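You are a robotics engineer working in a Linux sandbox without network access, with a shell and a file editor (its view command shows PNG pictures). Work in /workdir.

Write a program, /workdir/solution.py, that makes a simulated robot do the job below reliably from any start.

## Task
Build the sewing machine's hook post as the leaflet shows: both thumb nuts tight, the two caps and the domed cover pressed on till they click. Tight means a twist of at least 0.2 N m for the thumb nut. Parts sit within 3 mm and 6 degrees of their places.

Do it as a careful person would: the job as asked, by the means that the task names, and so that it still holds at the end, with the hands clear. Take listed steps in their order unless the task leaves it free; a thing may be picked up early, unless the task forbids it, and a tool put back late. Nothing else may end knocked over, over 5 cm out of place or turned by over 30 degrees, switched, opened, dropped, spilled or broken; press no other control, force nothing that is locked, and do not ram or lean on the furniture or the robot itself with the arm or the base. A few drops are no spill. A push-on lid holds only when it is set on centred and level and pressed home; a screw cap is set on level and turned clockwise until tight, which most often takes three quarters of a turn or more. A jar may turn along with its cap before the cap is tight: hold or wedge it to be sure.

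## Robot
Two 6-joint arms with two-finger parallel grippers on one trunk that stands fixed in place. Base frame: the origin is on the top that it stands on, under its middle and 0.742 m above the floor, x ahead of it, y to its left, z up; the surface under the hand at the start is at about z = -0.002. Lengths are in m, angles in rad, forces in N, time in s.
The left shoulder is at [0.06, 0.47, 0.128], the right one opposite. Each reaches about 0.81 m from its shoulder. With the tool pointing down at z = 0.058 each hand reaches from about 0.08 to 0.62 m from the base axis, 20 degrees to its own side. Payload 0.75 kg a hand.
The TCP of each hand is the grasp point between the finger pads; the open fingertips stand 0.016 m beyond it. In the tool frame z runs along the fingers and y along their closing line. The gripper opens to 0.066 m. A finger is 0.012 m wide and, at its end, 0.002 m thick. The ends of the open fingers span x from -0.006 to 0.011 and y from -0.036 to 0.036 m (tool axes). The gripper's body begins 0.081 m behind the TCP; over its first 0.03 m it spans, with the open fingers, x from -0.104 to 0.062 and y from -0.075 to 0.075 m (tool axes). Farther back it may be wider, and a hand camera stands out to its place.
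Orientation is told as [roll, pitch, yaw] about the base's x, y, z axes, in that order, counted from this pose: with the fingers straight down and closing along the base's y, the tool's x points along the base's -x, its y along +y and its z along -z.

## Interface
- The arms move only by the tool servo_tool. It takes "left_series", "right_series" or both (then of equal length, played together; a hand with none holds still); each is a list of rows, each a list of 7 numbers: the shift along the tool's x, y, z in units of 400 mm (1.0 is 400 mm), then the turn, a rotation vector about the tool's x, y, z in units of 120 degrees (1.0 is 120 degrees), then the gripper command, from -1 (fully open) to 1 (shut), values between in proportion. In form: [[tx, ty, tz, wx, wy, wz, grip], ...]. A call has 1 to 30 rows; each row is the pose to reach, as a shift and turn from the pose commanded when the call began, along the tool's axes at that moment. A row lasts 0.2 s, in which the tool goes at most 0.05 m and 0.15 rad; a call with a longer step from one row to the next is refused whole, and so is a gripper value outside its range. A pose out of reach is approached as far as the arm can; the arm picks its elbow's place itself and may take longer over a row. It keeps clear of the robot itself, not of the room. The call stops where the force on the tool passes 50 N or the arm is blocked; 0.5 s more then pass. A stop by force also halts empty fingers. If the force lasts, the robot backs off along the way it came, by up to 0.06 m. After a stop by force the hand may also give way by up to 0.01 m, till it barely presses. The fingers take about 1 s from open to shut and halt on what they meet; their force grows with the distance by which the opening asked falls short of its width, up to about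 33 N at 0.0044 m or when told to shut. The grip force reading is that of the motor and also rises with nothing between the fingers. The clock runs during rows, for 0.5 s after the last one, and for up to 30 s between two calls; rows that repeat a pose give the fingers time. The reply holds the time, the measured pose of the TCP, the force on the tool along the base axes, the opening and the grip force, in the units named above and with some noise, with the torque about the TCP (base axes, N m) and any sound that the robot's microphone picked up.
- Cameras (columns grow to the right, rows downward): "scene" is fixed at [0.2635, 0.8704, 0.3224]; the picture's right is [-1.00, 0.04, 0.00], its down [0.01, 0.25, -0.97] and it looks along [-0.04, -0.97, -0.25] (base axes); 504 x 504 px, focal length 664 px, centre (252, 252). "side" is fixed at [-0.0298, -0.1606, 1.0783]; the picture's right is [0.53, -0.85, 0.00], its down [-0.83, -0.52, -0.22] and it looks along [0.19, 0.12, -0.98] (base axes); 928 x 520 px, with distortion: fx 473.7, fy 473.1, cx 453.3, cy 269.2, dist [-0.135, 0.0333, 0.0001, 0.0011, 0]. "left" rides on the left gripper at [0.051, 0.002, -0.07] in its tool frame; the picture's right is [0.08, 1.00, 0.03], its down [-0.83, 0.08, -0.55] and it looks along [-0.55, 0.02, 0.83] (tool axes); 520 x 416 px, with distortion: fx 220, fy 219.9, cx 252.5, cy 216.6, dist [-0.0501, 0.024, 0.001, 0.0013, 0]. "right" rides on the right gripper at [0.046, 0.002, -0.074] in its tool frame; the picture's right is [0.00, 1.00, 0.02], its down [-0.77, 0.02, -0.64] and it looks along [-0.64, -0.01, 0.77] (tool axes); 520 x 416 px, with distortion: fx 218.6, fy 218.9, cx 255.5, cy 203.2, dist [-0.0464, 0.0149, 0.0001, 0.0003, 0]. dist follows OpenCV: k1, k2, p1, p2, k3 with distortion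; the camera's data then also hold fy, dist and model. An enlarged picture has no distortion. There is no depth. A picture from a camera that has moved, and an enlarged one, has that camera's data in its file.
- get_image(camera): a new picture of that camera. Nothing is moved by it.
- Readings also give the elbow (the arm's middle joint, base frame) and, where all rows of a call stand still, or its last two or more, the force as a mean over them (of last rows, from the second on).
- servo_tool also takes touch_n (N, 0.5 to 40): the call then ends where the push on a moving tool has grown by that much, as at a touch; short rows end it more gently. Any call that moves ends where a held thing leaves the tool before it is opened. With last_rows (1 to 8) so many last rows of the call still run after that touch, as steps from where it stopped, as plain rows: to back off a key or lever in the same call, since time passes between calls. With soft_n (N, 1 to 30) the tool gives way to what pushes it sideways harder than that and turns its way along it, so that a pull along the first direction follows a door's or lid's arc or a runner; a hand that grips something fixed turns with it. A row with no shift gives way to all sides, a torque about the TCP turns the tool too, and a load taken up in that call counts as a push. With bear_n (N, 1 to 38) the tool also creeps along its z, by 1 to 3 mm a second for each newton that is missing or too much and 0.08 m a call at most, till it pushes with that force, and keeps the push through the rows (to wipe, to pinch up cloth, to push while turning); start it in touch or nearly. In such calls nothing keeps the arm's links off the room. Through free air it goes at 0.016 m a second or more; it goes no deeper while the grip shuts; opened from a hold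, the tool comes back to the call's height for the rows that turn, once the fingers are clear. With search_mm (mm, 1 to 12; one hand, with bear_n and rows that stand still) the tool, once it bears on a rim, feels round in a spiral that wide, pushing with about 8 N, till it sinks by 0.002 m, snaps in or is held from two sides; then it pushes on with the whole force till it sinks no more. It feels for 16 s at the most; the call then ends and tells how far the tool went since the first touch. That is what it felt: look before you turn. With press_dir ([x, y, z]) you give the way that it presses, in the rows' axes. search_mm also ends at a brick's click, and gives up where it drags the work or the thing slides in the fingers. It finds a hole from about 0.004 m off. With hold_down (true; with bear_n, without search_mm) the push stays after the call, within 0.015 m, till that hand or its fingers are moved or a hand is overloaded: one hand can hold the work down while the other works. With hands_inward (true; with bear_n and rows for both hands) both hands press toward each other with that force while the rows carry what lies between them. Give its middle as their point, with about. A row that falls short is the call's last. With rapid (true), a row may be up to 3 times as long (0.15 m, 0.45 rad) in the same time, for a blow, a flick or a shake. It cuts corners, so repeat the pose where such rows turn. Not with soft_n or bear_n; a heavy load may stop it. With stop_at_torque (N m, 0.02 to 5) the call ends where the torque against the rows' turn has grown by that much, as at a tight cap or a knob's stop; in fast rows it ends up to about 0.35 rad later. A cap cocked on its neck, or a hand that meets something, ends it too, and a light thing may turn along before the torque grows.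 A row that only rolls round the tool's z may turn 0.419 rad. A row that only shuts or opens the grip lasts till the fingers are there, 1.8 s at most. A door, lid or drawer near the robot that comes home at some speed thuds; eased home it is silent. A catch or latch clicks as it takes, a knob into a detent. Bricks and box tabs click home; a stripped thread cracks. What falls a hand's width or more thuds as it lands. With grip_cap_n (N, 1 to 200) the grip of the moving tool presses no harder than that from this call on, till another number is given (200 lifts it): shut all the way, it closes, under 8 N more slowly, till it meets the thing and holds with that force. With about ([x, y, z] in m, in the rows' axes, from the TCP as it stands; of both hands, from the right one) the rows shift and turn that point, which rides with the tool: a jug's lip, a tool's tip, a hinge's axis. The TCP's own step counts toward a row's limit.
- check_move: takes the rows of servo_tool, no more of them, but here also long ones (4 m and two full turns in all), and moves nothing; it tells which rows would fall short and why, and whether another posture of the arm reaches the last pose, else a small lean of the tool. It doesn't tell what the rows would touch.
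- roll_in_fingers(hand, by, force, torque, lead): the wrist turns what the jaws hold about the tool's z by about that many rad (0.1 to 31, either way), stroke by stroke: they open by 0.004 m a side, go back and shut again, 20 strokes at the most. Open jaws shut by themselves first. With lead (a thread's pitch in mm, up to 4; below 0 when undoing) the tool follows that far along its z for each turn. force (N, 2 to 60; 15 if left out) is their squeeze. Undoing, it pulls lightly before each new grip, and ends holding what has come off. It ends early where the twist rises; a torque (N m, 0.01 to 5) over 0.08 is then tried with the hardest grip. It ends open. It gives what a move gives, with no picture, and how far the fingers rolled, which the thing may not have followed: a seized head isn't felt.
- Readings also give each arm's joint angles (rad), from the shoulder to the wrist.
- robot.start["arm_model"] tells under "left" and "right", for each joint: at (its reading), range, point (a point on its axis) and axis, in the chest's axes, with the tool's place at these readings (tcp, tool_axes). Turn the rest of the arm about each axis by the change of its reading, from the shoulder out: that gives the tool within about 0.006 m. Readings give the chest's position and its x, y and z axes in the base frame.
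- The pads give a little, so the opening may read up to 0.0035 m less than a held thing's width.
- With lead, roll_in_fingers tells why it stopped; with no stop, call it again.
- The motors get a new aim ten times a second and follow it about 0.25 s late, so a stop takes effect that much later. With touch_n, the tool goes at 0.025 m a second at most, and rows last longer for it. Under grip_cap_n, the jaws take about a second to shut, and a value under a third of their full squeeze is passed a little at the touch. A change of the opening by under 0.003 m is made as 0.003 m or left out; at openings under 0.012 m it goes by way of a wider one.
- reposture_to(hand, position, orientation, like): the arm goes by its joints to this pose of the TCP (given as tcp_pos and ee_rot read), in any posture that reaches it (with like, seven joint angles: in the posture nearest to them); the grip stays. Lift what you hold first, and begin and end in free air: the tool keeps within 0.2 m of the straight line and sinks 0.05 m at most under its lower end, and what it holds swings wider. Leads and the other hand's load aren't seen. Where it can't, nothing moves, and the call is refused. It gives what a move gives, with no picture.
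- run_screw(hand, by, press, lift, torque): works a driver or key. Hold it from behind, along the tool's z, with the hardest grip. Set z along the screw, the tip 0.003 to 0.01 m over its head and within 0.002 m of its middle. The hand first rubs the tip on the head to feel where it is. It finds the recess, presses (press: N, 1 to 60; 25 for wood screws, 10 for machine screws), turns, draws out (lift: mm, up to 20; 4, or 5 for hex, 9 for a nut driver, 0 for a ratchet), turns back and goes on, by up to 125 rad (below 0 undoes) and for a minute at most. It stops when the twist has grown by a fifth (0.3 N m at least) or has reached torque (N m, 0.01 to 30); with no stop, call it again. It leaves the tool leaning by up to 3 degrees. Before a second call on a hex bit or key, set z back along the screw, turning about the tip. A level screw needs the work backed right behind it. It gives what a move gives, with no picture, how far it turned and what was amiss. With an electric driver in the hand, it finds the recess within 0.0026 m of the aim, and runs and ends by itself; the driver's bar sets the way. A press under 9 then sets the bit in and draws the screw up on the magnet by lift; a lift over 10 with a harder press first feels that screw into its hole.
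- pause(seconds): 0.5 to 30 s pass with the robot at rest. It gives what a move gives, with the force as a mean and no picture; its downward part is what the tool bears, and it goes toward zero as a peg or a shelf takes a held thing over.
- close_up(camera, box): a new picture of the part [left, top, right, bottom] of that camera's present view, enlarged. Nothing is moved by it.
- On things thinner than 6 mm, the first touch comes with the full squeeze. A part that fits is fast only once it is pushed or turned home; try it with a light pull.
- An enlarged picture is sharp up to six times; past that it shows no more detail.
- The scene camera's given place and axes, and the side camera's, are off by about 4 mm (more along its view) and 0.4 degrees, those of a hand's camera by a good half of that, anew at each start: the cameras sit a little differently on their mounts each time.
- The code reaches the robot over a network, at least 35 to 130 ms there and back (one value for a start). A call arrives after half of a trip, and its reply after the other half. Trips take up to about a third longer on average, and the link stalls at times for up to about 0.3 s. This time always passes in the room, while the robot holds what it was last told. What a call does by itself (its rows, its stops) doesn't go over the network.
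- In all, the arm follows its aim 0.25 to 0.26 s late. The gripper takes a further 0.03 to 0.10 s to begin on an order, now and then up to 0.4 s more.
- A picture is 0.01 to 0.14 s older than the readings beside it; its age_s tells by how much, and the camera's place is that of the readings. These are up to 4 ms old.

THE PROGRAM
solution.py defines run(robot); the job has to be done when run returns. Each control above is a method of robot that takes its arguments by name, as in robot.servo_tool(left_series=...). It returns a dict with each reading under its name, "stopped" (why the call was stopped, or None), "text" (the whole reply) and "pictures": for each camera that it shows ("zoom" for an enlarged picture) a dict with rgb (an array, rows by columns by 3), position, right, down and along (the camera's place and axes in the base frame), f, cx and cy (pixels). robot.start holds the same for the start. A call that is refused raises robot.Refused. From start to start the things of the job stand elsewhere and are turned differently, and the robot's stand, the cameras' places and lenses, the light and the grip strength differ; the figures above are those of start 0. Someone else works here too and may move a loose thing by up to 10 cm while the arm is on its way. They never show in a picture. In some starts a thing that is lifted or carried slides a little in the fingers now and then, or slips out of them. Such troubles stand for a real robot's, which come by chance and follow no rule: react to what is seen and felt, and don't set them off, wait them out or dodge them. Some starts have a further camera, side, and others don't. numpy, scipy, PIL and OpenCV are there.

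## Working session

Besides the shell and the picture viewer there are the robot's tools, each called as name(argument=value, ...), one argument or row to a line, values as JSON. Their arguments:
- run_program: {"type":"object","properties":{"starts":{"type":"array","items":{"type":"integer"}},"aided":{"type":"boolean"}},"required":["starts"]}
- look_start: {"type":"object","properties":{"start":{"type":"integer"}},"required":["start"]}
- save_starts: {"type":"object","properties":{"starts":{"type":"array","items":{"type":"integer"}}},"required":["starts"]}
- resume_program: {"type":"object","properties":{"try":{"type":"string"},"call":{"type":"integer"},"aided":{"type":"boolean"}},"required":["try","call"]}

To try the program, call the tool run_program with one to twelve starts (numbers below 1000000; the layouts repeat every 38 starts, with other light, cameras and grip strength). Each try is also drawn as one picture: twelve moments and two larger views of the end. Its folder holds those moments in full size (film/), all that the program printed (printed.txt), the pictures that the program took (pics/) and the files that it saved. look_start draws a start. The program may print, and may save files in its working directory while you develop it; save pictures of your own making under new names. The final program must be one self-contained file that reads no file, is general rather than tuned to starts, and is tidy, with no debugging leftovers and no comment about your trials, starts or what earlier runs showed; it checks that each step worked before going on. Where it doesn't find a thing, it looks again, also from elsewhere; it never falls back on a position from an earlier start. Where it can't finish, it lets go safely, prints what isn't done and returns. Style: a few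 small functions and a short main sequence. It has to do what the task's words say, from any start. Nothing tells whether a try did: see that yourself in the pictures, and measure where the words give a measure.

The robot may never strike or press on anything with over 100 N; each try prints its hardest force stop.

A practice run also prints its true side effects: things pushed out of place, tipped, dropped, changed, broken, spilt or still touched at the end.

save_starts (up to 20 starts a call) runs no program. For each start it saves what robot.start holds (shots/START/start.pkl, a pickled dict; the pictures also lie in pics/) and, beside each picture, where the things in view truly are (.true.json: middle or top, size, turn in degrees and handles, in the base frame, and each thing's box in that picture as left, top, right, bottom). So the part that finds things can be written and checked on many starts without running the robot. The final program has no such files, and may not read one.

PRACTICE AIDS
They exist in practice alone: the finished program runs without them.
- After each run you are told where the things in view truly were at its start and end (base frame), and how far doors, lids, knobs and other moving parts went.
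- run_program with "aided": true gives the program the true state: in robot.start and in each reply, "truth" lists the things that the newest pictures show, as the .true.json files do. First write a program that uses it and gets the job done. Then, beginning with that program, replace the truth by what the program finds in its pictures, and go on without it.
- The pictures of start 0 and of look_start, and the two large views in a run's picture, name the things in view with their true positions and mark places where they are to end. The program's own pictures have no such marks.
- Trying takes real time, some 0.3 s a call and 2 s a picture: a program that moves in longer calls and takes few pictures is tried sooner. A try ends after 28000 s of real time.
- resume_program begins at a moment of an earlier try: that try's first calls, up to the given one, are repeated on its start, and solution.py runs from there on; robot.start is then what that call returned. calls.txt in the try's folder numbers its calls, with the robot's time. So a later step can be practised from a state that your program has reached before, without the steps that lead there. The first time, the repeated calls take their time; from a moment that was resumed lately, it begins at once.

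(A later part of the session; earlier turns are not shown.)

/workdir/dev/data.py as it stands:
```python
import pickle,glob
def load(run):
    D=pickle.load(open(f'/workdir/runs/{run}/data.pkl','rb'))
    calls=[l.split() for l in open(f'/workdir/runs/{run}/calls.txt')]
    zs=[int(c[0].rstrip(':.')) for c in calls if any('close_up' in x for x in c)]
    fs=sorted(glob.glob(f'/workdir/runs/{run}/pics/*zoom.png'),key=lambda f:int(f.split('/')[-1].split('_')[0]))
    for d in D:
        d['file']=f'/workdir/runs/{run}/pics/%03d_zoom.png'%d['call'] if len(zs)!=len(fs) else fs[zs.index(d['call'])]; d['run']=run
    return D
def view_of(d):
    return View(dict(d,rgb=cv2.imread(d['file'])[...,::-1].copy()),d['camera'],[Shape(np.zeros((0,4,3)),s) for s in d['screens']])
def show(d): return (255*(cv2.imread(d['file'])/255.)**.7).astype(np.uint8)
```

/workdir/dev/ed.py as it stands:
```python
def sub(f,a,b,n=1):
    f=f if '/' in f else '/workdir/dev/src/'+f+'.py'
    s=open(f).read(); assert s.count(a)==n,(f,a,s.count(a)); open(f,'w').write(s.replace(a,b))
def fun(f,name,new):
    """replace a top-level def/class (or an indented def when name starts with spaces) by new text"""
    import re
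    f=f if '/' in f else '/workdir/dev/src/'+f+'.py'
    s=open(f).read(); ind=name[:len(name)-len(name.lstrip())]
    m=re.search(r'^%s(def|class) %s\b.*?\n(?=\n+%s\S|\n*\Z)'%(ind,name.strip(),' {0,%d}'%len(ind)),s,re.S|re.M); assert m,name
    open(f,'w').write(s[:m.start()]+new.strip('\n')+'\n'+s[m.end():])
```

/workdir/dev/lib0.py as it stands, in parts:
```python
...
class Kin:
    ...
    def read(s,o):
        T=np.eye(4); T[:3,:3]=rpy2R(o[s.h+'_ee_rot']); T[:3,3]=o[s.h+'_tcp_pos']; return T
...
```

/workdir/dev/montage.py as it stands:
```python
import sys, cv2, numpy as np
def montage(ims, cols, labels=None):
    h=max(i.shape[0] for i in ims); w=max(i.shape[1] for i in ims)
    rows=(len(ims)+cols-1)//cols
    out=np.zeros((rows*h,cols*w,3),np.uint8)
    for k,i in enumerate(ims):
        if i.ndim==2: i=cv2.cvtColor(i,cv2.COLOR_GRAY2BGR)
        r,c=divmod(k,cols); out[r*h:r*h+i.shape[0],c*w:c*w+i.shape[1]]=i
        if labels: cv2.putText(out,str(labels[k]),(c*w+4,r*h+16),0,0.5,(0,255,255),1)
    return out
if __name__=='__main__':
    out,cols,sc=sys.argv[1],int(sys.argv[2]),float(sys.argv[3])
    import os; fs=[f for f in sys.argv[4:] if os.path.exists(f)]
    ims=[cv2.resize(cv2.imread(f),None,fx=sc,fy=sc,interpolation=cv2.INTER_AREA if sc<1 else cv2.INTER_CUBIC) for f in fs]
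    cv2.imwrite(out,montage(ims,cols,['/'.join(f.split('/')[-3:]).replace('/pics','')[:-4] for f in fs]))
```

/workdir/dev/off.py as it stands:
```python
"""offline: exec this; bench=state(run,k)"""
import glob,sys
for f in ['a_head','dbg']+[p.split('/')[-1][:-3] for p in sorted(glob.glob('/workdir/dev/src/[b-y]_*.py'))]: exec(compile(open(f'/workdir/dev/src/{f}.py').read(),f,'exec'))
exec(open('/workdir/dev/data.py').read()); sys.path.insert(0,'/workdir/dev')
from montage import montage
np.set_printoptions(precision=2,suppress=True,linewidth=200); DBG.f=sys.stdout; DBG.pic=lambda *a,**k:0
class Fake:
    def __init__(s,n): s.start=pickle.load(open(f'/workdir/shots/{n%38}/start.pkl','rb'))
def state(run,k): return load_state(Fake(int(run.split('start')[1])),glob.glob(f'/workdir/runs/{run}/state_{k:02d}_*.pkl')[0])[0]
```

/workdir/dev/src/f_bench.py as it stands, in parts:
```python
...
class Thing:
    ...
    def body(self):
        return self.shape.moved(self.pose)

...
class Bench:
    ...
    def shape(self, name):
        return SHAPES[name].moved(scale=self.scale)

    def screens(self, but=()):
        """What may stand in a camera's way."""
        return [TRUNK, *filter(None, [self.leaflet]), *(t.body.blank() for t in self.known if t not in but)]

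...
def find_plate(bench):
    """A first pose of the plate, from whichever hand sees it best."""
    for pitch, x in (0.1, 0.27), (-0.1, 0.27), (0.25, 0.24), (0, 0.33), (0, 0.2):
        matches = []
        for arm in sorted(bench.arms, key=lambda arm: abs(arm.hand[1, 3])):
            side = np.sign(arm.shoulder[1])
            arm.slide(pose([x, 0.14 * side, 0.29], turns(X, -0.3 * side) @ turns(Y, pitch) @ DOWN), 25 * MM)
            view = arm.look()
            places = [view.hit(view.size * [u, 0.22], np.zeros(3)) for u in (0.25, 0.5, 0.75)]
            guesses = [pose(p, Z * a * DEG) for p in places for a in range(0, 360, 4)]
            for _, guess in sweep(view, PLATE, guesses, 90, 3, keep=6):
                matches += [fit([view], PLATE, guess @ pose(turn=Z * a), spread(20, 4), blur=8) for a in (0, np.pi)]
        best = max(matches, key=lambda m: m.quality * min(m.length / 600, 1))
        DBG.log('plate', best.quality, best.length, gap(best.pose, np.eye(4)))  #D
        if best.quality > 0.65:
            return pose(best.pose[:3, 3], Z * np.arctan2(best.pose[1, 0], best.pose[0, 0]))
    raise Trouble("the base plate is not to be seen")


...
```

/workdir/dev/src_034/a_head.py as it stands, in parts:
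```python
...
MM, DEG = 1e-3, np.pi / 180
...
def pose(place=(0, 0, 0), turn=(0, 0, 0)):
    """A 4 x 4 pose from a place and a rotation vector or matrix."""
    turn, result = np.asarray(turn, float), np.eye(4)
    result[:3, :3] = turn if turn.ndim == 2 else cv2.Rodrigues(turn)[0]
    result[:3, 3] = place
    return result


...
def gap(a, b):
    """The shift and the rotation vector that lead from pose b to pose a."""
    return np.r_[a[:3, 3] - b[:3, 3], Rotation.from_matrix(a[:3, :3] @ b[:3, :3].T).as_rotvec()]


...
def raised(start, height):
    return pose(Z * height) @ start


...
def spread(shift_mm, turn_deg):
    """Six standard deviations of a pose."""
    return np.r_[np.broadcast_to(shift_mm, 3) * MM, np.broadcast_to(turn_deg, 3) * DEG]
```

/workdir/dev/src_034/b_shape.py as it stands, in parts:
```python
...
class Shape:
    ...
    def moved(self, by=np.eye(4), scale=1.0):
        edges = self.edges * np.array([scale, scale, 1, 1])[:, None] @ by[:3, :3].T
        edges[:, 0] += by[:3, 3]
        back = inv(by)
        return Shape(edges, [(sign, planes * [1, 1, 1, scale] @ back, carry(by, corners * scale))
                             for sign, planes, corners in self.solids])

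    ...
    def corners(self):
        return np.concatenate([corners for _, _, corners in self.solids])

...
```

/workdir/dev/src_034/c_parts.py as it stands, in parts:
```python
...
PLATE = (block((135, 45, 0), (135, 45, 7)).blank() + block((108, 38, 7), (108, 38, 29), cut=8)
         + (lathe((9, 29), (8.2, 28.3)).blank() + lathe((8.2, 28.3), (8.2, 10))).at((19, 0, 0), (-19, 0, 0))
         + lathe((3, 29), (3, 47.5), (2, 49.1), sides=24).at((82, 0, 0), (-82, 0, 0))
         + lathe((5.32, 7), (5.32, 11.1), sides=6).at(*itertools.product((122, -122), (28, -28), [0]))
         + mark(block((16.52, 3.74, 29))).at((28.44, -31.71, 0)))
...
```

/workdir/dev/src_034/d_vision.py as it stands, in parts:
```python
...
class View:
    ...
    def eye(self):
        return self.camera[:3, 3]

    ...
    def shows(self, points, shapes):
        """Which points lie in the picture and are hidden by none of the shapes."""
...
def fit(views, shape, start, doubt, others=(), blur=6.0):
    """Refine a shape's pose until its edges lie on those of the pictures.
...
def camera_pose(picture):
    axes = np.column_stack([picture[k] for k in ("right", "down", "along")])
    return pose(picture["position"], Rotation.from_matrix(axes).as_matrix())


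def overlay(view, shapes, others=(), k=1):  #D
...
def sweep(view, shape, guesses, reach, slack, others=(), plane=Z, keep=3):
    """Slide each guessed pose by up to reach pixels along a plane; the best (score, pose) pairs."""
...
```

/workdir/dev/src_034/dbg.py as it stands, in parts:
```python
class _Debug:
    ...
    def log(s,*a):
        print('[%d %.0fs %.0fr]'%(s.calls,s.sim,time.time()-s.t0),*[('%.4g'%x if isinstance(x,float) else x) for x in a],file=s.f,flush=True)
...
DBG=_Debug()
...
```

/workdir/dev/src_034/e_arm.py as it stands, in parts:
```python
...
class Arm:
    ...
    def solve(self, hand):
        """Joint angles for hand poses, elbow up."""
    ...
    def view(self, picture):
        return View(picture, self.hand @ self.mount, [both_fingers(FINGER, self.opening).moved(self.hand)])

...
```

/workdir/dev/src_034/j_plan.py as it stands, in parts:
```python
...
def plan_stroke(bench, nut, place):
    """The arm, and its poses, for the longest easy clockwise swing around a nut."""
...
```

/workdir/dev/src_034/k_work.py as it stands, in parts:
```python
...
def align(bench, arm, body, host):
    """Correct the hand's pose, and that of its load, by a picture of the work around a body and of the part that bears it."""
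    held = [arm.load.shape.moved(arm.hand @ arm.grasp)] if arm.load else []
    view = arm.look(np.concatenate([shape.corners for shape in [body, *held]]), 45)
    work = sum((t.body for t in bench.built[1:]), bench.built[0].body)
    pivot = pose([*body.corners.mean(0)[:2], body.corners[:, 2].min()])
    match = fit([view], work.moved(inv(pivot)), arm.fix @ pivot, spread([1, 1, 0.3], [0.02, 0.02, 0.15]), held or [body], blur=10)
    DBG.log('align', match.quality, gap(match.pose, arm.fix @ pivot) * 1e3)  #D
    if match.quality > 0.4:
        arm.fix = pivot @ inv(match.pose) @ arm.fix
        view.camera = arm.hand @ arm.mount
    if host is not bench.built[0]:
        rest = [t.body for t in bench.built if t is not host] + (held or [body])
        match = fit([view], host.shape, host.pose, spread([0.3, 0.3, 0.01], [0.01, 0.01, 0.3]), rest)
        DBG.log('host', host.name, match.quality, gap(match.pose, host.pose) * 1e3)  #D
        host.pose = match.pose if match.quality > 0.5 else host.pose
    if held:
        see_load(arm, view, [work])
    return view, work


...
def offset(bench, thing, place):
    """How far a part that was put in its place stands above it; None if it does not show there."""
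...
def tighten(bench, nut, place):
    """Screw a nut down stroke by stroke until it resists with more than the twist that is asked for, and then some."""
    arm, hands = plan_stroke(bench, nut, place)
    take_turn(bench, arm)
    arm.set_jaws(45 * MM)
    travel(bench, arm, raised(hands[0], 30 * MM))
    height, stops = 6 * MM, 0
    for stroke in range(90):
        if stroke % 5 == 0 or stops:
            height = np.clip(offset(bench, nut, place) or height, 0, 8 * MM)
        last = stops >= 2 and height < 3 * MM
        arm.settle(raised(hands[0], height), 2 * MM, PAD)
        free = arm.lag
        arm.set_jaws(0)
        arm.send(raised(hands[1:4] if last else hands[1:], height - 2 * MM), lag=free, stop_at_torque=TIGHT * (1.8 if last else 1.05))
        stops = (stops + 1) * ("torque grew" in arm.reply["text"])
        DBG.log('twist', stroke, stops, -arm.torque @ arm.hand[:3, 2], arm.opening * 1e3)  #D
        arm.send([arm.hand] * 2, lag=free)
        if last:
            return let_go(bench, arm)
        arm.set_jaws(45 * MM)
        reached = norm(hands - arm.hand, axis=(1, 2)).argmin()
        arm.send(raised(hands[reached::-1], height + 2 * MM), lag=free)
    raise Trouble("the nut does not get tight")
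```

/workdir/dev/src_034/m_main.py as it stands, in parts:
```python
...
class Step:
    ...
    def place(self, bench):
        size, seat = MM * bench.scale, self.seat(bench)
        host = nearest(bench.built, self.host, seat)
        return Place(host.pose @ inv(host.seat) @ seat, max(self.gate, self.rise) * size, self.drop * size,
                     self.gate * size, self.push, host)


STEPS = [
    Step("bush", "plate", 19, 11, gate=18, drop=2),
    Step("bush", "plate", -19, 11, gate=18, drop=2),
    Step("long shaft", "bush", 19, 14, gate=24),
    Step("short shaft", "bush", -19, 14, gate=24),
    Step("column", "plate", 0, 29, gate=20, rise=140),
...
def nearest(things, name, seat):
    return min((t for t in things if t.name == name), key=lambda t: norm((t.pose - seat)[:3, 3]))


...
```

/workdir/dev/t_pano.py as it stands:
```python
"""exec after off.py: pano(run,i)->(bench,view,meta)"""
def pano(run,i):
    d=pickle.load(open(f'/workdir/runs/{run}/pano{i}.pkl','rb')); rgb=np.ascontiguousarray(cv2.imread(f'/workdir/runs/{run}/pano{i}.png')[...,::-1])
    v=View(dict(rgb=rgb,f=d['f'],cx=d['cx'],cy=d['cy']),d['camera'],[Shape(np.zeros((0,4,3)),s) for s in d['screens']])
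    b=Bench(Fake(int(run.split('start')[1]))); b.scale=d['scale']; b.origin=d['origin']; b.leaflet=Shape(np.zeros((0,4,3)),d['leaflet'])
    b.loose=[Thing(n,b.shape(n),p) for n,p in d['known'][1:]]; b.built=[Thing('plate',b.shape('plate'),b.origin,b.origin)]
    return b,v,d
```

View /tmp/m.png

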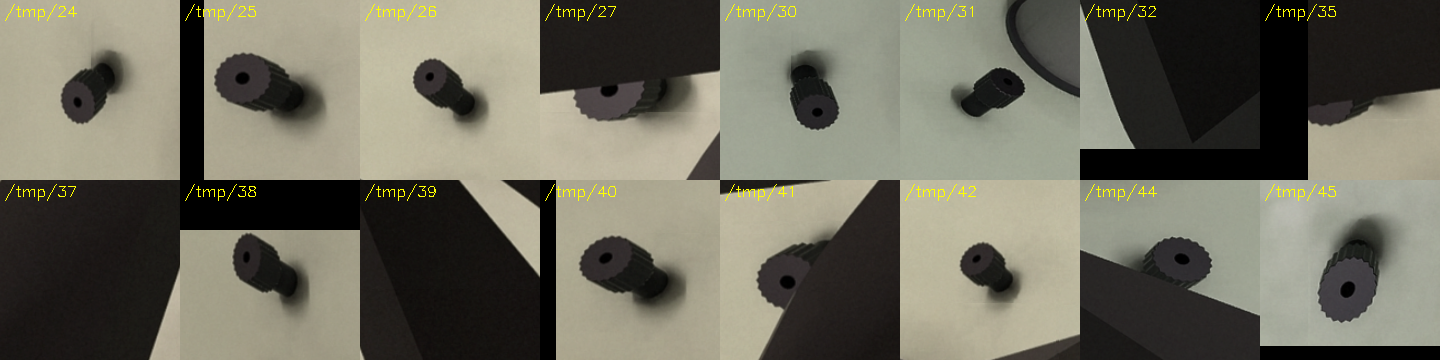

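```bash
cd /workdir && awk '/STEP 6/{f=1} f' runs/035_start70/log.txt | grep "twist\|CHECK" | awk '{ if($4=="twist") printf "%s:%s/%.2f/%s ",$5,$6,$7,$8; else printf "\nCHECK q%s %s %s %s %s | ",$6,$8,$9,$10,$11}' | sed -n 5,40p | cut -c1-170; awk '/twist 27 /{f=1} f' runs/035_start70/log.txt | tail -n +1 | awk '/twist 27 /{c++} c>=1' | grep -v settle | sed -n 1,14p | cut -c1-260
```

```text
CHECK q0.8264 [ 0.81 -0.19 5.75] | 10:0/-0.11/24.6 11:0/-0.02/25.2 12:0/-0.13/24.6 13:0/-0.04/25.2 14:0/-0.03/24.6 
CHECK q0.8004 [1. 0.14 4.77] [-0.32 | 15:0/-0.09/25.1 16:0/-0.02/24.6 17:0/-0.14/25.1 18:0/-0.10/24.8 19:0/-0.03/24.9 
CHECK q0.8106 [1.02 0.14 3.79] [ | 20:0/-0.05/25.1 21:0/-0.13/24.6 22:0/-0.09/25.1 23:0/-0.15/24.6 24:0/0.20/24.6 
CHECK q0.8072 [ 1.36 -0.16 3.05] | 25:1/-0.16/24.6 
CHECK q0.8417 [1.24 0.05 2.72] [ | 26:2/-0.20/24.6 
CHECK q0.7796 [-0.32 -0.4 6.4 ] | 27:3/-0.22/25.4 
CHECK q0.7193 [-0.53 -1.3 7.3 ] | 28:4/-0.26/25.2 
CHECK q0.8202 [-0.33 -0.42 6.25] [-0.08 | 29:5/-0.25/25.2 
CHECK q0.8182 [-0.3 -0.54 6.17] [ | 30:6/-0.27/25.3 
CHECK q0.8252 [-0.47 -0.52 6.33] [ | 31:7/-0.28/24.8 
CHECK q0.7615 [ 0.14 -0.32 6.1 | 32:8/-0.20/25.3 
CHECK q0.7766 [-0.26 -0.47 6.18] [ | 33:0/0.05/21.9 34:1/-0.21/25.2 
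CHECK q0.8048 [-0.2 -0.39 5.89] [ | 35:2/-0.26/25.1 
CHECK q0.752 [-0.47 -0.5 5.95] [ | 36:3/-0.35/25.3 
CHECK q0.7995 [-0.17 -0.65 5.75] [ | 37:4/-0.24/25.2 
CHECK q0.7653 [-0.38 -0.44 6.15] [ | 38:5/-0.22/25.3 
CHECK q0.8005 [-0.37 -0.65 5.94] [ | 39:6/-0.24/25 
CHECK q0.8077 [-0.62 -0.36 5.81] [ | 40:7/-0.17/24.9 
CHECK q0.7671 [-0.71 -0.59 6.08] [ | 41:8/-0.11/24.6 
CHECK q0.7978 [-0.26 -0.53 6.26] [ | 42:9/-0.16/24.8 
CHECK q0.819 [ 0.26 -0.03 5.73] | 43:10/-0.29/25.1 
CHECK q0.74 [-0.47 -0.37 6.14] [ | 44:11/-0.30/25.2 
CHECK q0.8094 [0.32 0.6 5.64] [-0.26 | 45:0/0.30/24 46:1/-0.23/25.1 
CHECK q0.7186 [-0.29 -0.35 6.17] [ | 47:2/-0.17/25.1 
CHECK q0.8231 [-0.21 -0.41 6.2 ] | 48:0/0.14/24.5 49:1/-0.20/24.9 
CHECK q0.7752 [-0.3 -0.74 5.83] [ | 50:2/-0.20/25.2 
CHECK q0.784 [-0.36 -0.62 5.72] [ | 51:3/-0.23/24.9 
CHECK q0.758 [-0.61 -0.53 6.3 ] | 52:4/-0.28/25 
CHECK q0.8475 [-0.09 -0.49 6.2 ] | 53:5/-0.10/24.9 
CHECK q0.7662 [-0.53 -0.44 6.09] [ | 54:6/-0.12/25 
CHECK q0.7823 [-0.49 -0.52 6.02] [ | 55:7/-0.16/24.9 
CHECK q0.8257 [-0.75 -0.14 5.69] [ | 56:8/-0.26/24.9 
CHECK q0.8521 [-0.82 -0.03 5.83] [-0.14 | 57:9/-0.16/24.8 
CHECK q0.8189 [-0.56 -0.24 5.77] [ | 58:10/-0.13/24.8 
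CHECK q0.7969 [-0.72 -0.64 6.18] [ | 59:11/-0.23/24.9 
CHECK q0.8426 [-0.24 0.56 6.1 ] | 60:12/-0.16/24.8 
[757 1281s 1238r] twist 27 3 -0.2184 25.4
[761 1284s 1241r] align 0.3547 [ 0.51 -0.7   0.12 -0.05  0.01  2.16]
[761 1284s 1241r] CHECK nut 0.7193 806 [-0.53 -1.3   7.3 ] [ 2.36  0.51 -0.  ] 0.9961
[763 1286s 1244r]     l 11 {'stop_at_torque': 0.21000000000000002} [231.1  38.8  58.5] F [-1.7  8.9  4.2] T [-0.09, -0.12, -0.34] w 25.2 32.4 stopped in row 3 (left hand): the torque grew by the amount asked; the commanded pose is now the measured one
[763 1286s 1244r] twist 28 4 -0.2642 25.2
[767 1288s 1247r] align 0.291 [ 0.82 -1.59 -0.96  0.01  0.02 -0.01]
[767 1288s 1247r] CHECK nut 0.8202 1176 [-0.33 -0.42  6.25] [-0.08 -0.41  0.  ] 0.9961
[773 1296s 1252r]     l 10 {'stop_at_torque': 0.21000000000000002} [230.9  40.1  56.6] F [-0.1  5.   2.2] T [-0.14, -0.11, -0.34] w 25.2 32.9 stopped in row 3 (left hand): the torque grew by the amount asked; the commanded pose is now the measured one
[773 1296s 1252r] twist 29 5 -0.2503 25.2
[777 1299s 1255r] align 0.4032 [ 1.08 -2.66 -0.72 -0.02  0.14  1.31]
[777 1299s 1255r] CHECK nut 0.8182 790.2 [-0.3  -0.54  6.17] [ 2.04  0.02 -0.  ] 0.9885
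[780 1302s 1258r]     l 10 {'stop_at_torque': 0.21000000000000002} [230.6  42.4  54.3] F [-1.   8.6  4. ] T [-0.13, -0.14, -0.31] w 25.3 32.4 stopped in row 3 (left hand): the torque grew by the amount asked; the commanded pose is now the measured one
[780 1302s 1258r] twist 30 6 -0.265 25.3
[784 1305s 1261r] align 0.35 [ 0.96 -0.65 -0.55 -0.    0.06  0.1 ]
```

```bash
cd /workdir && cat > /tmp/a47.py <<'E'
exec(open('/workdir/dev/off.py').read()); exec(open('/workdir/dev/t_pano.py').read())
b,v,d=pano('035_start47',45)
th=Thing('nut',b.shape('nut'),pose([.062,.121,b.level]))
for n,s in zip(['trunk','leaflet']+[t.name for t in b.known],b.screens()):
    x=v.shows(th.body.edges[::5,0]+8*MM*Z,[s]).mean()
    if x<.9: print(n,x,s.corners.mean(0))
print([(t.name,(t.middle*1e3).round().tolist()) for t in b.known])
E
python3 /tmp/a47.py; grep "SURVEY\|TROUBLE\|WHERE" runs/035_start47/log.txt | cut -c1-150; grep pano runs/035_start47/log.txt | head -22 | cut -d' ' -f1,4- | tr '\n' ';'; python3 dev/montage.py /tmp/m.png 4 0.75 runs/035_start70/v0{572,604,7[45]?,761,767}_check.jpg
```

```text
leaflet 0.0 [0.01 0.15 0.09]
[('plate', [325.0, 41.0, 25.0]), ('bush', [327.0, 60.0, 25.0]), ('bush', [323.0, 23.0, 25.0]), ('long shaft', [327.0, 60.0, 90.0]), ('short shaft', [323.0, 23.0, 81.0]), ('column', [325.0, 41.0, 85.0]), ('nut', [334.0, 121.0, 47.0]), ('head plate', [384.0, -86.0, 17.0]), ('bearing', [214.0, 30.0, 4.0]), ('hook', [226.0, 124.0, 11.0]), ('bobbin', [104.0, -108.0, 1.0]), ('bobbin cap', [260.0, -242.0, 6.0]), ('wheel', [225.0, 184.0, 19.0]), ('needle cap', [181.0, 346.0, 5.0]), ('dome', [293.0, -153.0, 20.0]), ('shaft block', [365.0, -289.0, 18.0]), ('wheel block', [222.0, 185.0, 8.0])]
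[153 239s 486r] SURVEY 9 []
[383 645s 776r] TROUBLE the nut is not where it was ['    locate(bench, arm, thing, least)', '    ~~~~~~^^^^^^^^^^^^^^^^^^^^^^^^^^', '  File "solution
[389 645s 779r] WHERE [('nut', [206.0, -66.0, 10.0], 0, -50.0), ('nut', [62.0, 121.0, 10.0], 0, -120.0)]
[550 772s 909r] SURVEY 13 [('nut', 332), ('shaft block', 13)]
[766 1167s 1174r] TROUBLE the nut is not where it was ['    locate(bench, arm, thing, least)', '    ~~~~~~^^^^^^^^^^^^^^^^^^^^^^^^^^', '  File "soluti
[772 1167s 1178r] WHERE [('nut', [337.0, 116.0, 46.0], 0, -154.0), ('nut', [62.0, 121.0, 10.0], 0, -120.0)]
[1073 1462s 1464r] TROUBLE not found: nut ['    survey(bench)', '    ~~~~~~^^^^^^^', '  File "solution.py", line 1237, in survey']
[1079 1462s 1468r] WHERE [('nut', [337.0, 116.0, 46.0], 0, -154.0), ('nut', [62.0, 121.0, 10.0], 0, -120.0)]
[54 pano 1 missing 17 ;[66 pano 2 missing 11 ;[79 pano 3 missing 7 ;[91 pano 4 missing 4 ['bush', 'short shaft', 'bobbin', 'wheel'];[102 pano 5 missing 3 ['short shaft', 'bobbin', 'wheel'];[115 pano 6 missing 1 ['wheel'];[129 pano 7 missing 1 ['wheel'];[141 pano 8 missing 1 ['wheel'];[153 pano 9 missing 0 [];[405 pano 10 missing 1 ['nut'];[417 pano 11 missing 1 ['nut'];[429 pano 12 missing 1 ['nut'];[441 pano 13 missing 1 ['nut'];[454 pano 14 missing 1 ['nut'];[468 pano 15 missing 1 ['nut'];[481 pano 16 missing 1 ['nut'];[493 pano 17 missing 1 ['nut'];[504 pano 18 missing 1 ['nut'];[515 pano 19 missing 1 ['nut'];[526 pano 20 missing 1 ['nut'];[539 pano 21 missing 1 ['nut'];[550 pano 22 missing 0 [];
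```

```bash
cd /workdir && cp /tmp/m.png /tmp/m70.png; python3 - <<'E'
import glob,pickle,numpy as np,collections
R=collections.defaultdict(list)
for r in sorted(glob.glob('runs/03[0-5]_start*')):
    f=glob.glob(r+'/state_00_*.pkl')
    if f:
        o=pickle.load(open(f[0],'rb'))['origin']; R[int(r.split('start')[1])%38].append(round(np.degrees(np.arctan2(o[1,0],o[0,0]))))
print(sorted(R.items()))
E
python3 dev/montage.py /tmp/m.png 3 1 runs/035_start47/pics/000_{left,right,scene}.png
```

```text
[(0, [-79, -79]), (1, [-87]), (2, [-92]), (3, [-78]), (4, [-80, -80]), (5, [-90]), (6, [-93]), (7, [-104]), (8, [-88, -88]), (9, [-97, 83]), (10, [-89, -89]), (11, [-85, -85]), (12, [-96]), (13, [-87, -87]), (14, [-86, -86]), (15, [-82, -81]), (16, [-87]), (17, [-105]), (18, [-86]), (19, [-100]), (20, [-91, -91]), (21, [-82]), (22, [-90, -90]), (23, [-99]), (24, [-89, -88]), (25, [-79, -79]), (26, [-91]), (27, [-105]), (28, [-97, -97]), (29, [-86, -86]), (30, [-80, -80]), (31, [-84]), (32, [-81, -81]), (33, [-98]), (34, [-87]), (35, [-91]), (36, [-102]), (37, [-81, -81])]
```

View /tmp/m.png

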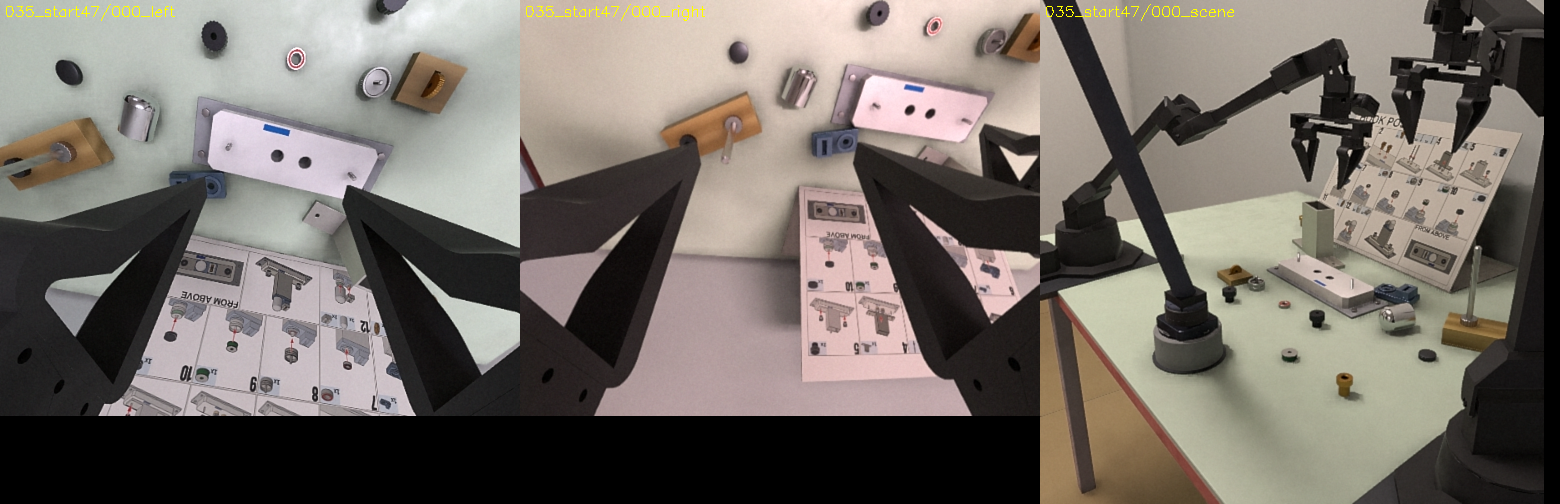

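```bash
cd /workdir && grep -m22 "plate\|sight\|calibrated" runs/035_start47/log.txt | cut -c1-120; for d in runs/03[2-5]*; do grep -h "sight" $d/log.txt | awk '{s+=$6;n++} END{printf "%.2f ", s/n}'; done
```

```text
[6 7s 8r] plate 0.6813 719.7 [ 0.34  0.02 -0.03 -0.07 -0.03  1.44]
[7 7s 9r] sight left 0.8334 [ -0.61   6.56  18.83  -4.21 -63.74 -76.  ]
[8 7s 10r] sight right 0.8098 [ 26.77 -17.59  -9.46 -62.21  -3.74  70.89]
[11 15s 16r] sight left 0.8231 [ 3.22  5.05 -0.35 19.54 -0.2  10.58]
[13 18s 20r] sight left 0.8287 [ 0.1   1.66 -0.57 -6.08 -8.1   3.36]
[16 26s 25r] sight left 0.8331 [ 0.53 -0.21  0.14  6.82 -0.18  1.31]
[18 30s 29r] sight left 0.8296 [ 0.17 -0.02 -0.01  4.56  0.63  1.11]
[20 35s 33r] sight left 0.8068 [-0.18  0.46 -0.22  2.24 -4.35 -0.82]
[23 41s 38r] sight left 0.8293 [-0.66 -0.43  0.12  2.94  2.37  2.34]
[25 45s 42r] sight left 0.735 [-0.24 -0.18 -0.02 -1.7  -1.4   0.64]
[30 60s 53r] sight right 0.7853 [ 0.27 -2.69 -0.49 -9.41  4.01  0.85]
[32 64s 58r] sight right 0.8155 [  3.98  -4.91  -5.28 -14.55  -5.26   4.56]
[34 68s 62r] sight right 0.8178 [  2.4    2.01   0.09   0.26 -14.76  12.12]
[37 74s 68r] sight right 0.8317 [ 1.33  4.76  2.6  10.61 -4.29  6.56]
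[39 78s 72r] sight right 0.8127 [ -1.35   3.04   3.52 -12.35   7.74  -1.52]
[41 81s 76r] sight right 0.8188 [  0.39   0.62   1.17 -15.61 -14.75   0.02]
[43 85s 81r] sight right 0.814 [ 0.14 -0.85 -1.26 -7.3  -6.39  1.66]
[43 85s 82r] calibrated 0.9765 [ 324.73   41.23    0.61    0.      0.   1456.77] [array([ 30.68, -20.72,  26.2 , -41.9 ,
0.86 0.80 0.86 0.85 0.82 0.84 0.86 0.86 0.86 0.86 0.87 0.85 0.85 0.86 0.84 0.86 0.86 0.85 0.83 0.85 0.84 0.85 0.86 0.86 0.85 0.83 0.85 0.86 0.86 0.81 0.87 0.87 0.81 0.82 0.86 0.86 0.84 0.86 0.87 0.82 
```

View /tmp/m70.png

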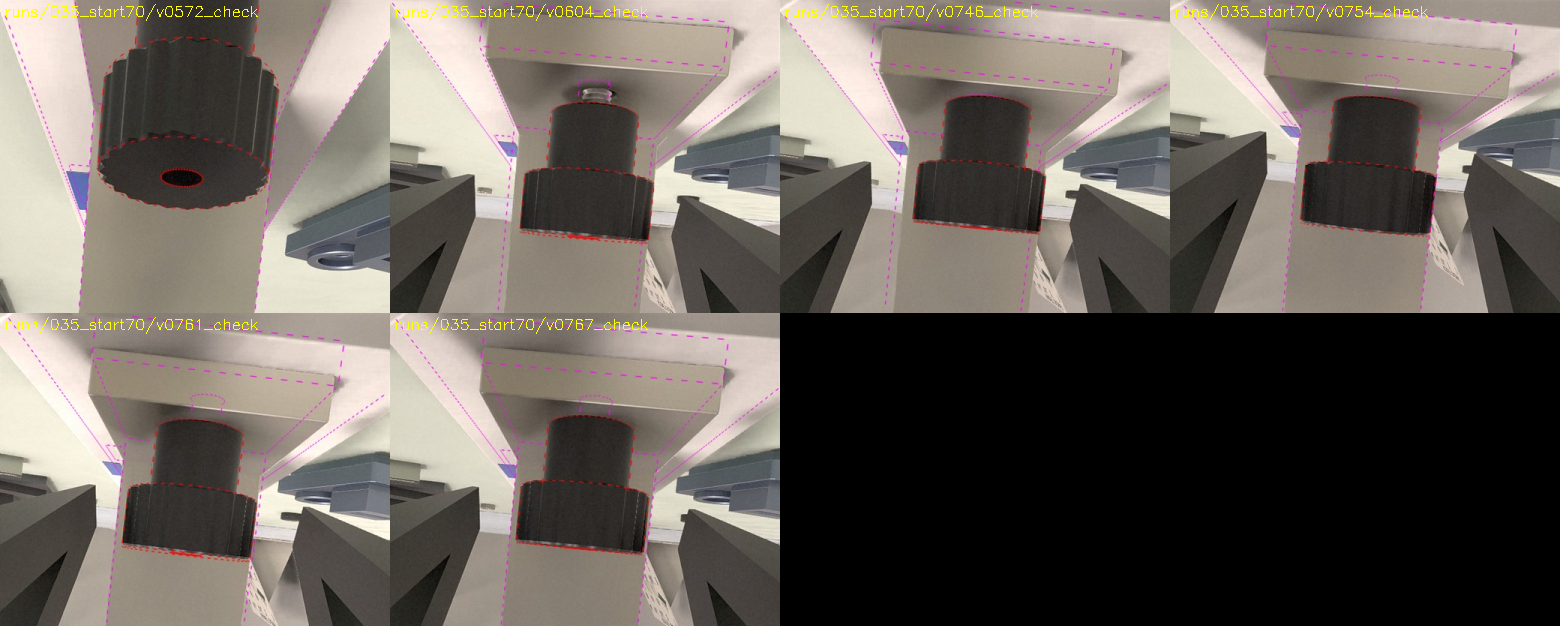

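```bash
cd /workdir && ls runs/035_start70/pics | wc -l; ls runs/035_start70/pics | grep zoom.png | sed -n '150,153p'; ls runs/035_start70/ | grep -v '^v\|pano'; awk '/STEP 6/{f=1} f' runs/035_start70/log.txt | grep "align" | sed -n 5,22p; cat runs/03[3-5]*/log.txt | awk '$4=="align"{h[int($5*10)]++} END{for(k in h) print k/10,h[k]}' | sort -n | tr '\n' ';'; grep -h "\] stroke" runs/03[2-5]*/log.txt | awk '{print $8}' | sort -n | uniq -c | tr '\n' ';'
```

```text
422
369_zoom.png
372_zoom.png
377_zoom.png
393_zoom.png
log.txt
pics
printed.txt
solution.py
state_00_113.pkl
state_01_149.pkl
state_02_188.pkl
state_03_230.pkl
state_04_318.pkl
state_05_359.pkl
state_06_534.pkl
[572 966s 1007r] align 0.5722 [ 0.15 -2.45  2.26 -0.02 -0.08  2.89]
[604 1024s 1044r] align 0.2829 [ 1.7  -1.67 -0.4   0.    0.09  1.43]
[637 1080s 1081r] align 0.2901 [ 1.63 -1.95 -0.25  0.02  0.04  0.97]
[670 1141s 1125r] align 0.2795 [ 2.17 -1.69 -0.21 -0.01  0.06 -0.26]
[702 1199s 1172r] align 0.2642 [ 1.66 -0.22 -0.56  0.02  0.04  2.  ]
[739 1260s 1219r] align 0.3547 [ 2.18 -1.48 -0.94 -0.03  0.11  0.78]
[746 1268s 1226r] align 0.308 [ 2.03 -0.24 -0.62  0.01  0.06  1.99]
[754 1277s 1235r] align 0.4258 [ 0.9  -2.31 -1.18  0.01  0.17  1.1 ]
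[761 1284s 1241r] align 0.3547 [ 0.51 -0.7   0.12 -0.05  0.01  2.16]
[767 1288s 1247r] align 0.291 [ 0.82 -1.59 -0.96  0.01  0.02 -0.01]
[777 1299s 1255r] align 0.4032 [ 1.08 -2.66 -0.72 -0.02  0.14  1.31]
[784 1305s 1261r] align 0.35 [ 0.96 -0.65 -0.55 -0.    0.06  0.1 ]
[792 1315s 1270r] align 0.3351 [ 1.79 -1.86 -0.61 -0.03  0.04  1.63]
[799 1321s 1276r] align 0.2698 [-0.44  0.34 -0.27  0.02  0.09  4.17]
[811 1338s 1294r] align 0.3156 [ 1.34 -2.09 -0.94  0.01  0.03 -0.17]
[818 1344s 1301r] align 0.3294 [ 0.81 -0.64 -0.85 -0.05  0.05  1.91]
[824 1350s 1307r] align 0.3043 [ 1.35 -1.13 -0.71 -0.03  0.04  1.63]
[831 1356s 1313r] align 0.3575 [ 0.92 -1.71 -1.13 -0.02  0.07  1.29]
0 61;0.2 14;0.3 52;0.4 12;0.5 198;0.6 763;0.7 828;0.8 316;0.9 23;     25 15;     38 30;     10 45;      4 60;
```

```bash
cd /workdir && grep -c "align 0 " runs/03[3-5]*/log.txt | grep -v ':0' | tr '\n' ' '; echo; grep -h -A2 "align 0 " runs/035*/log.txt | head -6 | cut -c1-140; cat > dev/t_al70.py <<'E'
exec(open('/workdir/dev/off.py').read()); exec(open('/workdir/dev/m_main.py').read())
import json,os
run='035_start70'; bench=state(run,6); arm=bench.arms[0]; arm.reply=dict(arm.reply,left_width=.045)
work = sum((t.body for t in bench.built[1:]), bench.built[0].body); place=STEPS[6].place(bench); body=bench.shape('nut').moved(place.pose); pivot=pose(place.pose[:3,3]); fs=[]
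for c in 572,604,746,754,761,767:
    p=json.load(open(f'runs/{run}/pics/{c:03d}_zoom.json')); p['rgb']=cv2.imread(f'runs/{run}/pics/{c:03d}_zoom.png')[...,::-1].copy()
    arm.read=camera_pose(p)@inv(arm.given_mount); view=arm.view(p); sh=work.moved(inv(pivot))
    ms=[fit([view],sh,pose(np.array(d)*MM)@pivot,spread(3,1),[body],blur=20) for d in itertools.product((-4,0,4),repeat=3)]
    m=max(ms,key=lambda m:m.quality); print(c,arm.solve(arm.read),'q %.2f'%m.quality,gap(m.pose,pivot)*1e3,'centre start %.2f'%ms[13].quality)
    cv2.imwrite(f'/tmp/{c}.png',overlay(view,[sh.moved(m.pose)],[body])); fs.append(f'/tmp/{c}.png')
print(arm.errors*1e3)
E
python3 dev/t_al70.py; grep "sight left" runs/035_start70/log.txt | cut -c1-100
```

```text
runs/033_start21/log.txt:1 runs/033_start23/log.txt:1 runs/033_start25/log.txt:12 runs/033_start26/log.txt:1 runs/033_start27/log.txt:1 runs/033_start28/log.txt:13 runs/033_start33/log.txt:2 runs/034_start18/log.txt:4 runs/034_start22/log.txt:2 runs/034_start25/log.txt:8 runs/034_start34/log.txt:1 runs/034_start35/log.txt:8 runs/034_start36/log.txt:1 runs/035_start47/log.txt:1 runs/035_start49/log.txt:1 runs/035_start53/log.txt:2 runs/035_start68/log.txt:1 runs/035_start75/log.txt:1 
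[352 587s 735r] align 0 [0. 0. 0. 0. 0. 0.]
[352 587s 735r] load 0.8016 [-0.02  0.05  0.03 -0.45  0.15 -0.66]
[359 602s 745r] align 0.6575 [-0.26 -0.72  0.32  0.02 -0.01  0.02]
--
[356 614s 725r] align 0 [0. 0. 0. 0. 0. 0.]
[356 614s 725r] load 0.773 [ 0.    0.01  0.09 -1.1   1.1  -0.79]
572 [-1.13 -0.14  0.   -0.4   2.    2.35] q 0.53 [  5.14  -3.29   3.04  -4.35  -1.17 -21.18] centre start 0.21
[7 7s 11r] sight left 0.8289 [-19.3  -51.11  10.68 -56.47  93.93  48.03]
[11 16s 19r] sight left 0.8707 [ -6.26  -2.07   2.15 -12.17   1.51  -9.72]
[14 24s 25r] sight left 0.8933 [-0.44 -0.96  0.26 -2.53  3.59 -2.68]
[16 28s 29r] sight left 0.858 [-0.74  4.12 -3.12  7.15 10.41  4.64]
[18 30s 32r] sight left 0.8167 [ -0.29  -1.72   2.56 -10.4   -0.68  -1.28]
[21 37s 37r] sight left 0.8733 [ 2.92 -0.31  0.75 -5.06 -1.52 -0.78]
[23 41s 43r] sight left 0.8783 [-2.31  1.32 -0.85  0.11  4.05 -1.38]
[25 44s 47r] sight left 0.8805 [-0.05  0.78  0.8   1.5  -9.75 -0.18]Traceback (most recent call last):
  File "/workdir/dev/t_al70.py", line 6, in <module>
    p=json.load(open(f'runs/{run}/pics/{c:03d}_zoom.json')); p['rgb']=cv2.imread(f'runs/{run}/pics/{c:03d}_zoom.png')[...,::-1].copy()
                ~~~~^^^^^^^^^^^^^^^^^^^^^^^^^^^^^^^^^^^^^^
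FileNotFoundError: [Errno 2] No such file or directory: 'runs/035_start70/pics/604_zoom.json'
```

```bash
cd /workdir && cat runs/035_start70/pics/572_zoom.json | tr -d ' \n' | cut -c1-400; echo; ls runs/035_start70/pics | tail -2; sed -n '570,576p' runs/035_start70/calls.txt; python3 - <<'E'
exec(open('/workdir/dev/off.py').read()); exec(open('/workdir/dev/m_main.py').read())
bench=state('035_start70',6); arm=bench.arms[0]; place=STEPS[6].place(bench); print(place.pose[:3,3],bench.origin[:3,3],arm.links,arm.limits)
nut=nearest(bench.loose,'nut',place.pose); nut.pose=place.pose
a,h=plan_stroke(bench,nut,place); print(a.solve(h))
E
```

```text
{"position":[0.3341,-0.1541,0.0935],"right":[-0.3907,-0.9205,-0.0097],"down":[-0.4422,0.1785,0.8789],"along":[-0.8074,0.3476,-0.4768],"f":562.6,"cx":311.2,"cy":287.7,"age_s":0.093}

997_zoom.json
997_zoom.png
[0.23 0.03 0.02] [ 0.25 -0.04 -0.01] [0.31 0.3  0.2 ] [[-2.93 -3.07  0.42 -2.93  0.25 -2.93]
 [ 2.93 -0.27  2.79  2.93  2.08  2.93]]
[534 0s 1r] stroke 8.305 left 6 60
[[-1.06 -1.12  2.12 -2.53  0.53  2.77]
 [-0.94 -1.07  2.02 -1.96  0.68  2.48]
 [-0.85 -0.99  1.88 -1.57  0.87  2.33]
 [-0.81 -0.89  1.69 -1.3   1.08  2.25]
 [-0.8  -0.78  1.48 -1.11  1.3   2.22]
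 [-0.82 -0.66  1.24 -0.97  1.53  2.22]]sed: can't read runs/035_start70/calls.txt: No such file or directory
```

```bash
cd /workdir && cat > dev/t_al70.py <<'E'
exec(open('/workdir/dev/off.py').read()); exec(open('/workdir/dev/m_main.py').read())
import json,os
run='035_start70'; bench=state(run,6); arm=bench.arms[0]; arm.reply=dict(arm.reply,left_width=.045)
work = sum((t.body for t in bench.built[1:]), bench.built[0].body); place=STEPS[6].place(bench); body=bench.shape('nut').moved(place.pose); pivot=pose(place.pose[:3,3]); fs=[]
P=[]
for f in sorted(glob.glob(f'runs/{run}/pics/*_zoom.json'),key=lambda f:int(f.split('/')[-1].split('_')[0])):
    p=json.load(open(f))
    if norm(p['position']-pivot[:3,3])<.16 and p['position'][2]<.11: p['rgb']=cv2.imread(f[:-4]+'png')[...,::-1].copy(); P.append((f.split('/')[-1][:4],p))
print([c for c,_ in P])
for c,p in P[:8]:
    arm.read=camera_pose(p)@inv(arm.given_mount); view=arm.view(p); sh=work.moved(inv(pivot))
    ms=[fit([view],sh,pose(np.array(d)*MM)@pivot,spread(3,1),[body],blur=20) for d in itertools.product((-4,0,4),repeat=3)]
    m=max(ms,key=lambda m:m.quality); print(c,arm.solve(arm.read),'q %.2f'%m.quality,gap(m.pose,pivot)*1e3,'centre start %.2f'%ms[13].quality)
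    cv2.imwrite(f'/tmp/{c}.png',overlay(view,[sh.moved(m.pose)],[body])); fs.append(f'/tmp/{c}.png')
print(arm.errors*1e3)
E
python3 dev/t_al70.py
```

```text
['167_', '210_', '405_', '413_', '620_', '653_', '687_', '721_', '754_', '792_', '799_', '807_', '814_', '820_', '831_', '838_', '846_', '853_', '865_', '872_', '878_', '885_', '891_', '898_', '907_', '914_', '921_', '927_', '933_', '948_', '955_', '968_', '975_', '981_', '987_', '997_', '1003', '1009', '1015', '1024', '1030', '1038', '1047', '1053', '1059', '1068', '1074', '1086', '1093', '1099', '1106', '1112', '1118', '1125', '1135', '1141', '1147', '1154', '1160', '1172', '1187', '1193', '1199', '1207', '1213', '1220', '1226']
167_ [-1.2  -0.73  1.05 -0.06  1.   -0.17] q 0.63 [-0.55 -0.91  0.63 -4.08 -6.72  4.23] centre start 0.45
210_ [-1.19 -0.85  1.27 -0.05  0.9  -0.17] q 0.35 [ -1.5   -4.46   2.72   5.27 -21.56   7.45] centre start 0.30
405_ [-1.1  -0.59  0.81  0.14  1.62 -2.17] q 0.00 [-4. -4. -4.  0.  0.  0.] centre start 0.00
413_ [-1.1  -0.61  0.83  0.11  1.59 -2.16] q 0.00 [-4. -4. -4.  0.  0.  0.] centre start 0.00
620_ [-1.02 -1.25  2.09 -2.5   0.46  2.57] q 0.87 [ 0.66 -3.02  3.42 -4.49  5.63 -9.55] centre start 0.86
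653_ [-1.03 -1.16  2.12 -2.6   0.5   2.68] q 0.84 [ 1.35 -2.44  3.62 -6.18 10.11  8.15] centre start 0.47
687_ [-1.02 -1.16  2.12 -2.6   0.49  2.66] q 0.82 [ 1.4  -2.57  3.61 -5.68 12.35  3.08] centre start 0.45
721_ [-1.03 -1.16  2.12 -2.61  0.5   2.68] q 0.82 [ 1.59 -2.09  3.63 -4.45 14.91  6.82] centre start 0.46
[[-44.62  12.46 -14.79  93.09  -3.04  59.43]
 [  1.81  -0.43   0.79  -6.8   -0.53   0.17]
 [  4.56   0.72   0.15   0.08   1.67  -1.35]
 [  2.03  -0.1    0.19   1.78   0.55   0.64]
 [ -1.63  -0.93  -0.89   0.34   0.56  -2.42]]
```

```bash
cd /workdir && python3 - <<'E'
exec(open('dev/ed.py').read())
sub('f_bench','''    """A first pose of the plate, from whichever hand sees it best."""''','''    """A first pose of the plate, which is bolted down facing the robot, from whichever hand sees it best."""''')
sub('f_bench','''for a in range(0, 360, 4)]
            for _, guess in sweep(view, PLATE, guesses, 90, 3, keep=6):
                matches += [fit([view], PLATE, guess @ pose(turn=Z * a), spread(20, 4), blur=8) for a in (0, np.pi)]
''','''for a in range(-150, -29, 3)]
            matches += [fit([view], PLATE, guess, spread(20, 4), blur=8) for _, guess in sweep(view, PLATE, guesses, 90, 3, keep=10)]
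''')
sub('k_work','''    match = fit([view], work.moved(inv(pivot)), arm.fix @ pivot, spread([1, 1, 0.3], [0.02, 0.02, 0.15]), held or [body], blur=10)
''','''    shape, start, screens = work.moved(inv(pivot)), arm.fix @ pivot, held or [body]
    match = fit([view], shape, start, spread([1, 1, 0.3], [0.02, 0.02, 0.15]), screens, blur=10)
    if match.quality < 0.5:
        for shift in np.array([X, -X, Y, -Y, Z, -Z]) * 3.5 * MM:
            other = fit([view], shape, pose(shift) @ start, spread(2, 0.3), screens, blur=16)
            match = other if other.quality > max(match.quality, 0.65) and other.length > 500 else match
        DBG.log('wide', match.quality, match.length) if match.quality else 0  #D
''')
sub('k_work','''if t is not host] + (held or [body])''','''if t is not host] + screens''')
sub('k_work','''last = stops >= 2 and height < 3 * MM''','''last = stops >= 2 and height < min(1 + stops, 5) * MM''')
E
cat >> dev/t_al70.py <<'E'
E
python3 - <<'E'
src=open('/workdir/dev/t_al70.py').read().split("print([c")[0]
exec(src)
for c,p in P[4:40:3]:
    arm.read=camera_pose(p)@inv(arm.given_mount); arm.fix=np.eye(4); arm.look=lambda *a:arm.view(p); bench.active=arm
    nut=Thing('nut',bench.shape('nut'),raised(place.pose,.004)); L=[]; DBG.log=lambda *a:L.append(a)
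    h=offset(bench,nut,place); print(c,L[0],L[1][2] if L[1][0]=='align' else '',h and round(h*1e3,1))
E
grep -c . runs/035_start53/log.txt; grep "STEP" runs/035_start53/log.txt | tr '\n' ' '
```

```text
620_ ('align', np.float64(0.5682417987744595), array([ 0.14, -2.42,  2.25, -0.02, -0.09,  2.95]))  None
721_ ('wide', np.float64(0.8088792689792137), np.float64(2102.7450046633494)) [ 1.61 -2.06  3.63 -4.5  14.06  6.78] 3.4
799_ ('wide', np.float64(0.7532401568264164), np.float64(2297.688507005999)) [ 1.73 -1.55  3.56 -6.05 12.76  7.38] 1.4
820_ ('wide', np.float64(0.7537643293642041), np.float64(2370.933473295593)) [ 0.93 -2.11  3.57 -6.22  7.36 -4.23] 1.5
846_ ('wide', np.float64(0.7522650301099941), np.float64(2332.7290212256585)) [ 1.52 -1.91  3.75 -8.19  8.71  3.21] 1.7
872_ ('wide', np.float64(0.7385013199724205), np.float64(2280.207843422207)) [ 0.86 -2.17  3.62 -5.27  7.44 -2.24] 1.7
891_ ('wide', np.float64(0.748106186370756), np.float64(2350.150238585279)) [ 1.03 -2.5   3.78 -7.75  8.8  -1.02] 1.4
914_ ('wide', np.float64(0.7259800878389413), np.float64(2453.062574315074)) [ 1.19 -2.33  3.83 -5.3   3.11 -3.44] 1.7
933_ ('wide', np.float64(0.7565834756875381), np.float64(2360.237434228995)) [ 1.95 -1.73  3.3  -7.3  14.61  9.86] 1.5
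968_ ('wide', np.float64(0.7688603373514913), np.float64(2353.6406962788274)) [ 1.18 -2.53  3.6  -6.86  8.46 -3.14] 1.4
987_ ('wide', np.float64(0.7609758590981909), np.float64(2430.8315936810595)) [ 1.41 -2.22  3.98 -6.71 10.21  1.74] 1.4
1009 ('wide', np.float64(0.7501690847026087), np.float64(2359.9423129623547)) [ 0.73 -1.95  3.42 -6.04  6.4  -5.43] 1.5
529
[146 257s 482r] STEP 0 [182 325s 529r] STEP 1 [218 385s 579r] STEP 2 [259 455s 634r] STEP 3 [295 518s 684r] STEP 4 [341 605s 747r] STEP 5 [540 973s 1020r] STEP 6 [792 1397s 1310r] STEP 7 [924 1627s 1624r] STEP 8 
```

```bash
cd /workdir && dev/sk 035_start53 6 7 | grep -v "twist\|host\|^.\{0,8\} align" | cut -c1-110 | head -70
```

```text
540 plan nut 0.4988 via 0 left 0 lean -15 pre0.54 pre0.56 w27.3/28.6 L(0.57 x-0.8 z1.4 r16) 17.7:3 14.9:3 11.6
      C(0.55 7.0) A(0.49 1.5,0.9,-0.0) C(0.56 7.7) A(0.57 2.3,1.6,0.4) C(0.57 5.5) C(0.57 5.5) C(0.59 2.9) C(0
792 plan head plate 2.173 via 0 right 3 lean -45 pre0.69 pre0.63 w44.3/44.5 33.5:-2 33.2:0 28.7:0 24.4:0 24.1:
      34.1:0 31.8:-1(-2,1) 29.8:0(-2,0) 25.0:-1 22.5:-2 21.7:-2 21.1:-1 17.0:-1 16.0:-1 13.1:0 9.6:0 9.2:-3 6.
      35.6:-1 33.6:-4 33.7:-3 32.6:-2(-2,-1) 29.3:-1 25.5:0(-1,1) 23.2:-2 20.1:0 18.0:0(1,1) 14.8:0 9.4:0 5.8:
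      35.3:-4 34.2:0 31.8:-1 31.7:0 30.7:-1 27.7:-2(2,1) 25.1:0 16.6:1(2,1) 15.1:1 9.3:1 0.8:0 0.5:8 0.4:10 0.
      C(0.64 -0.7)
```

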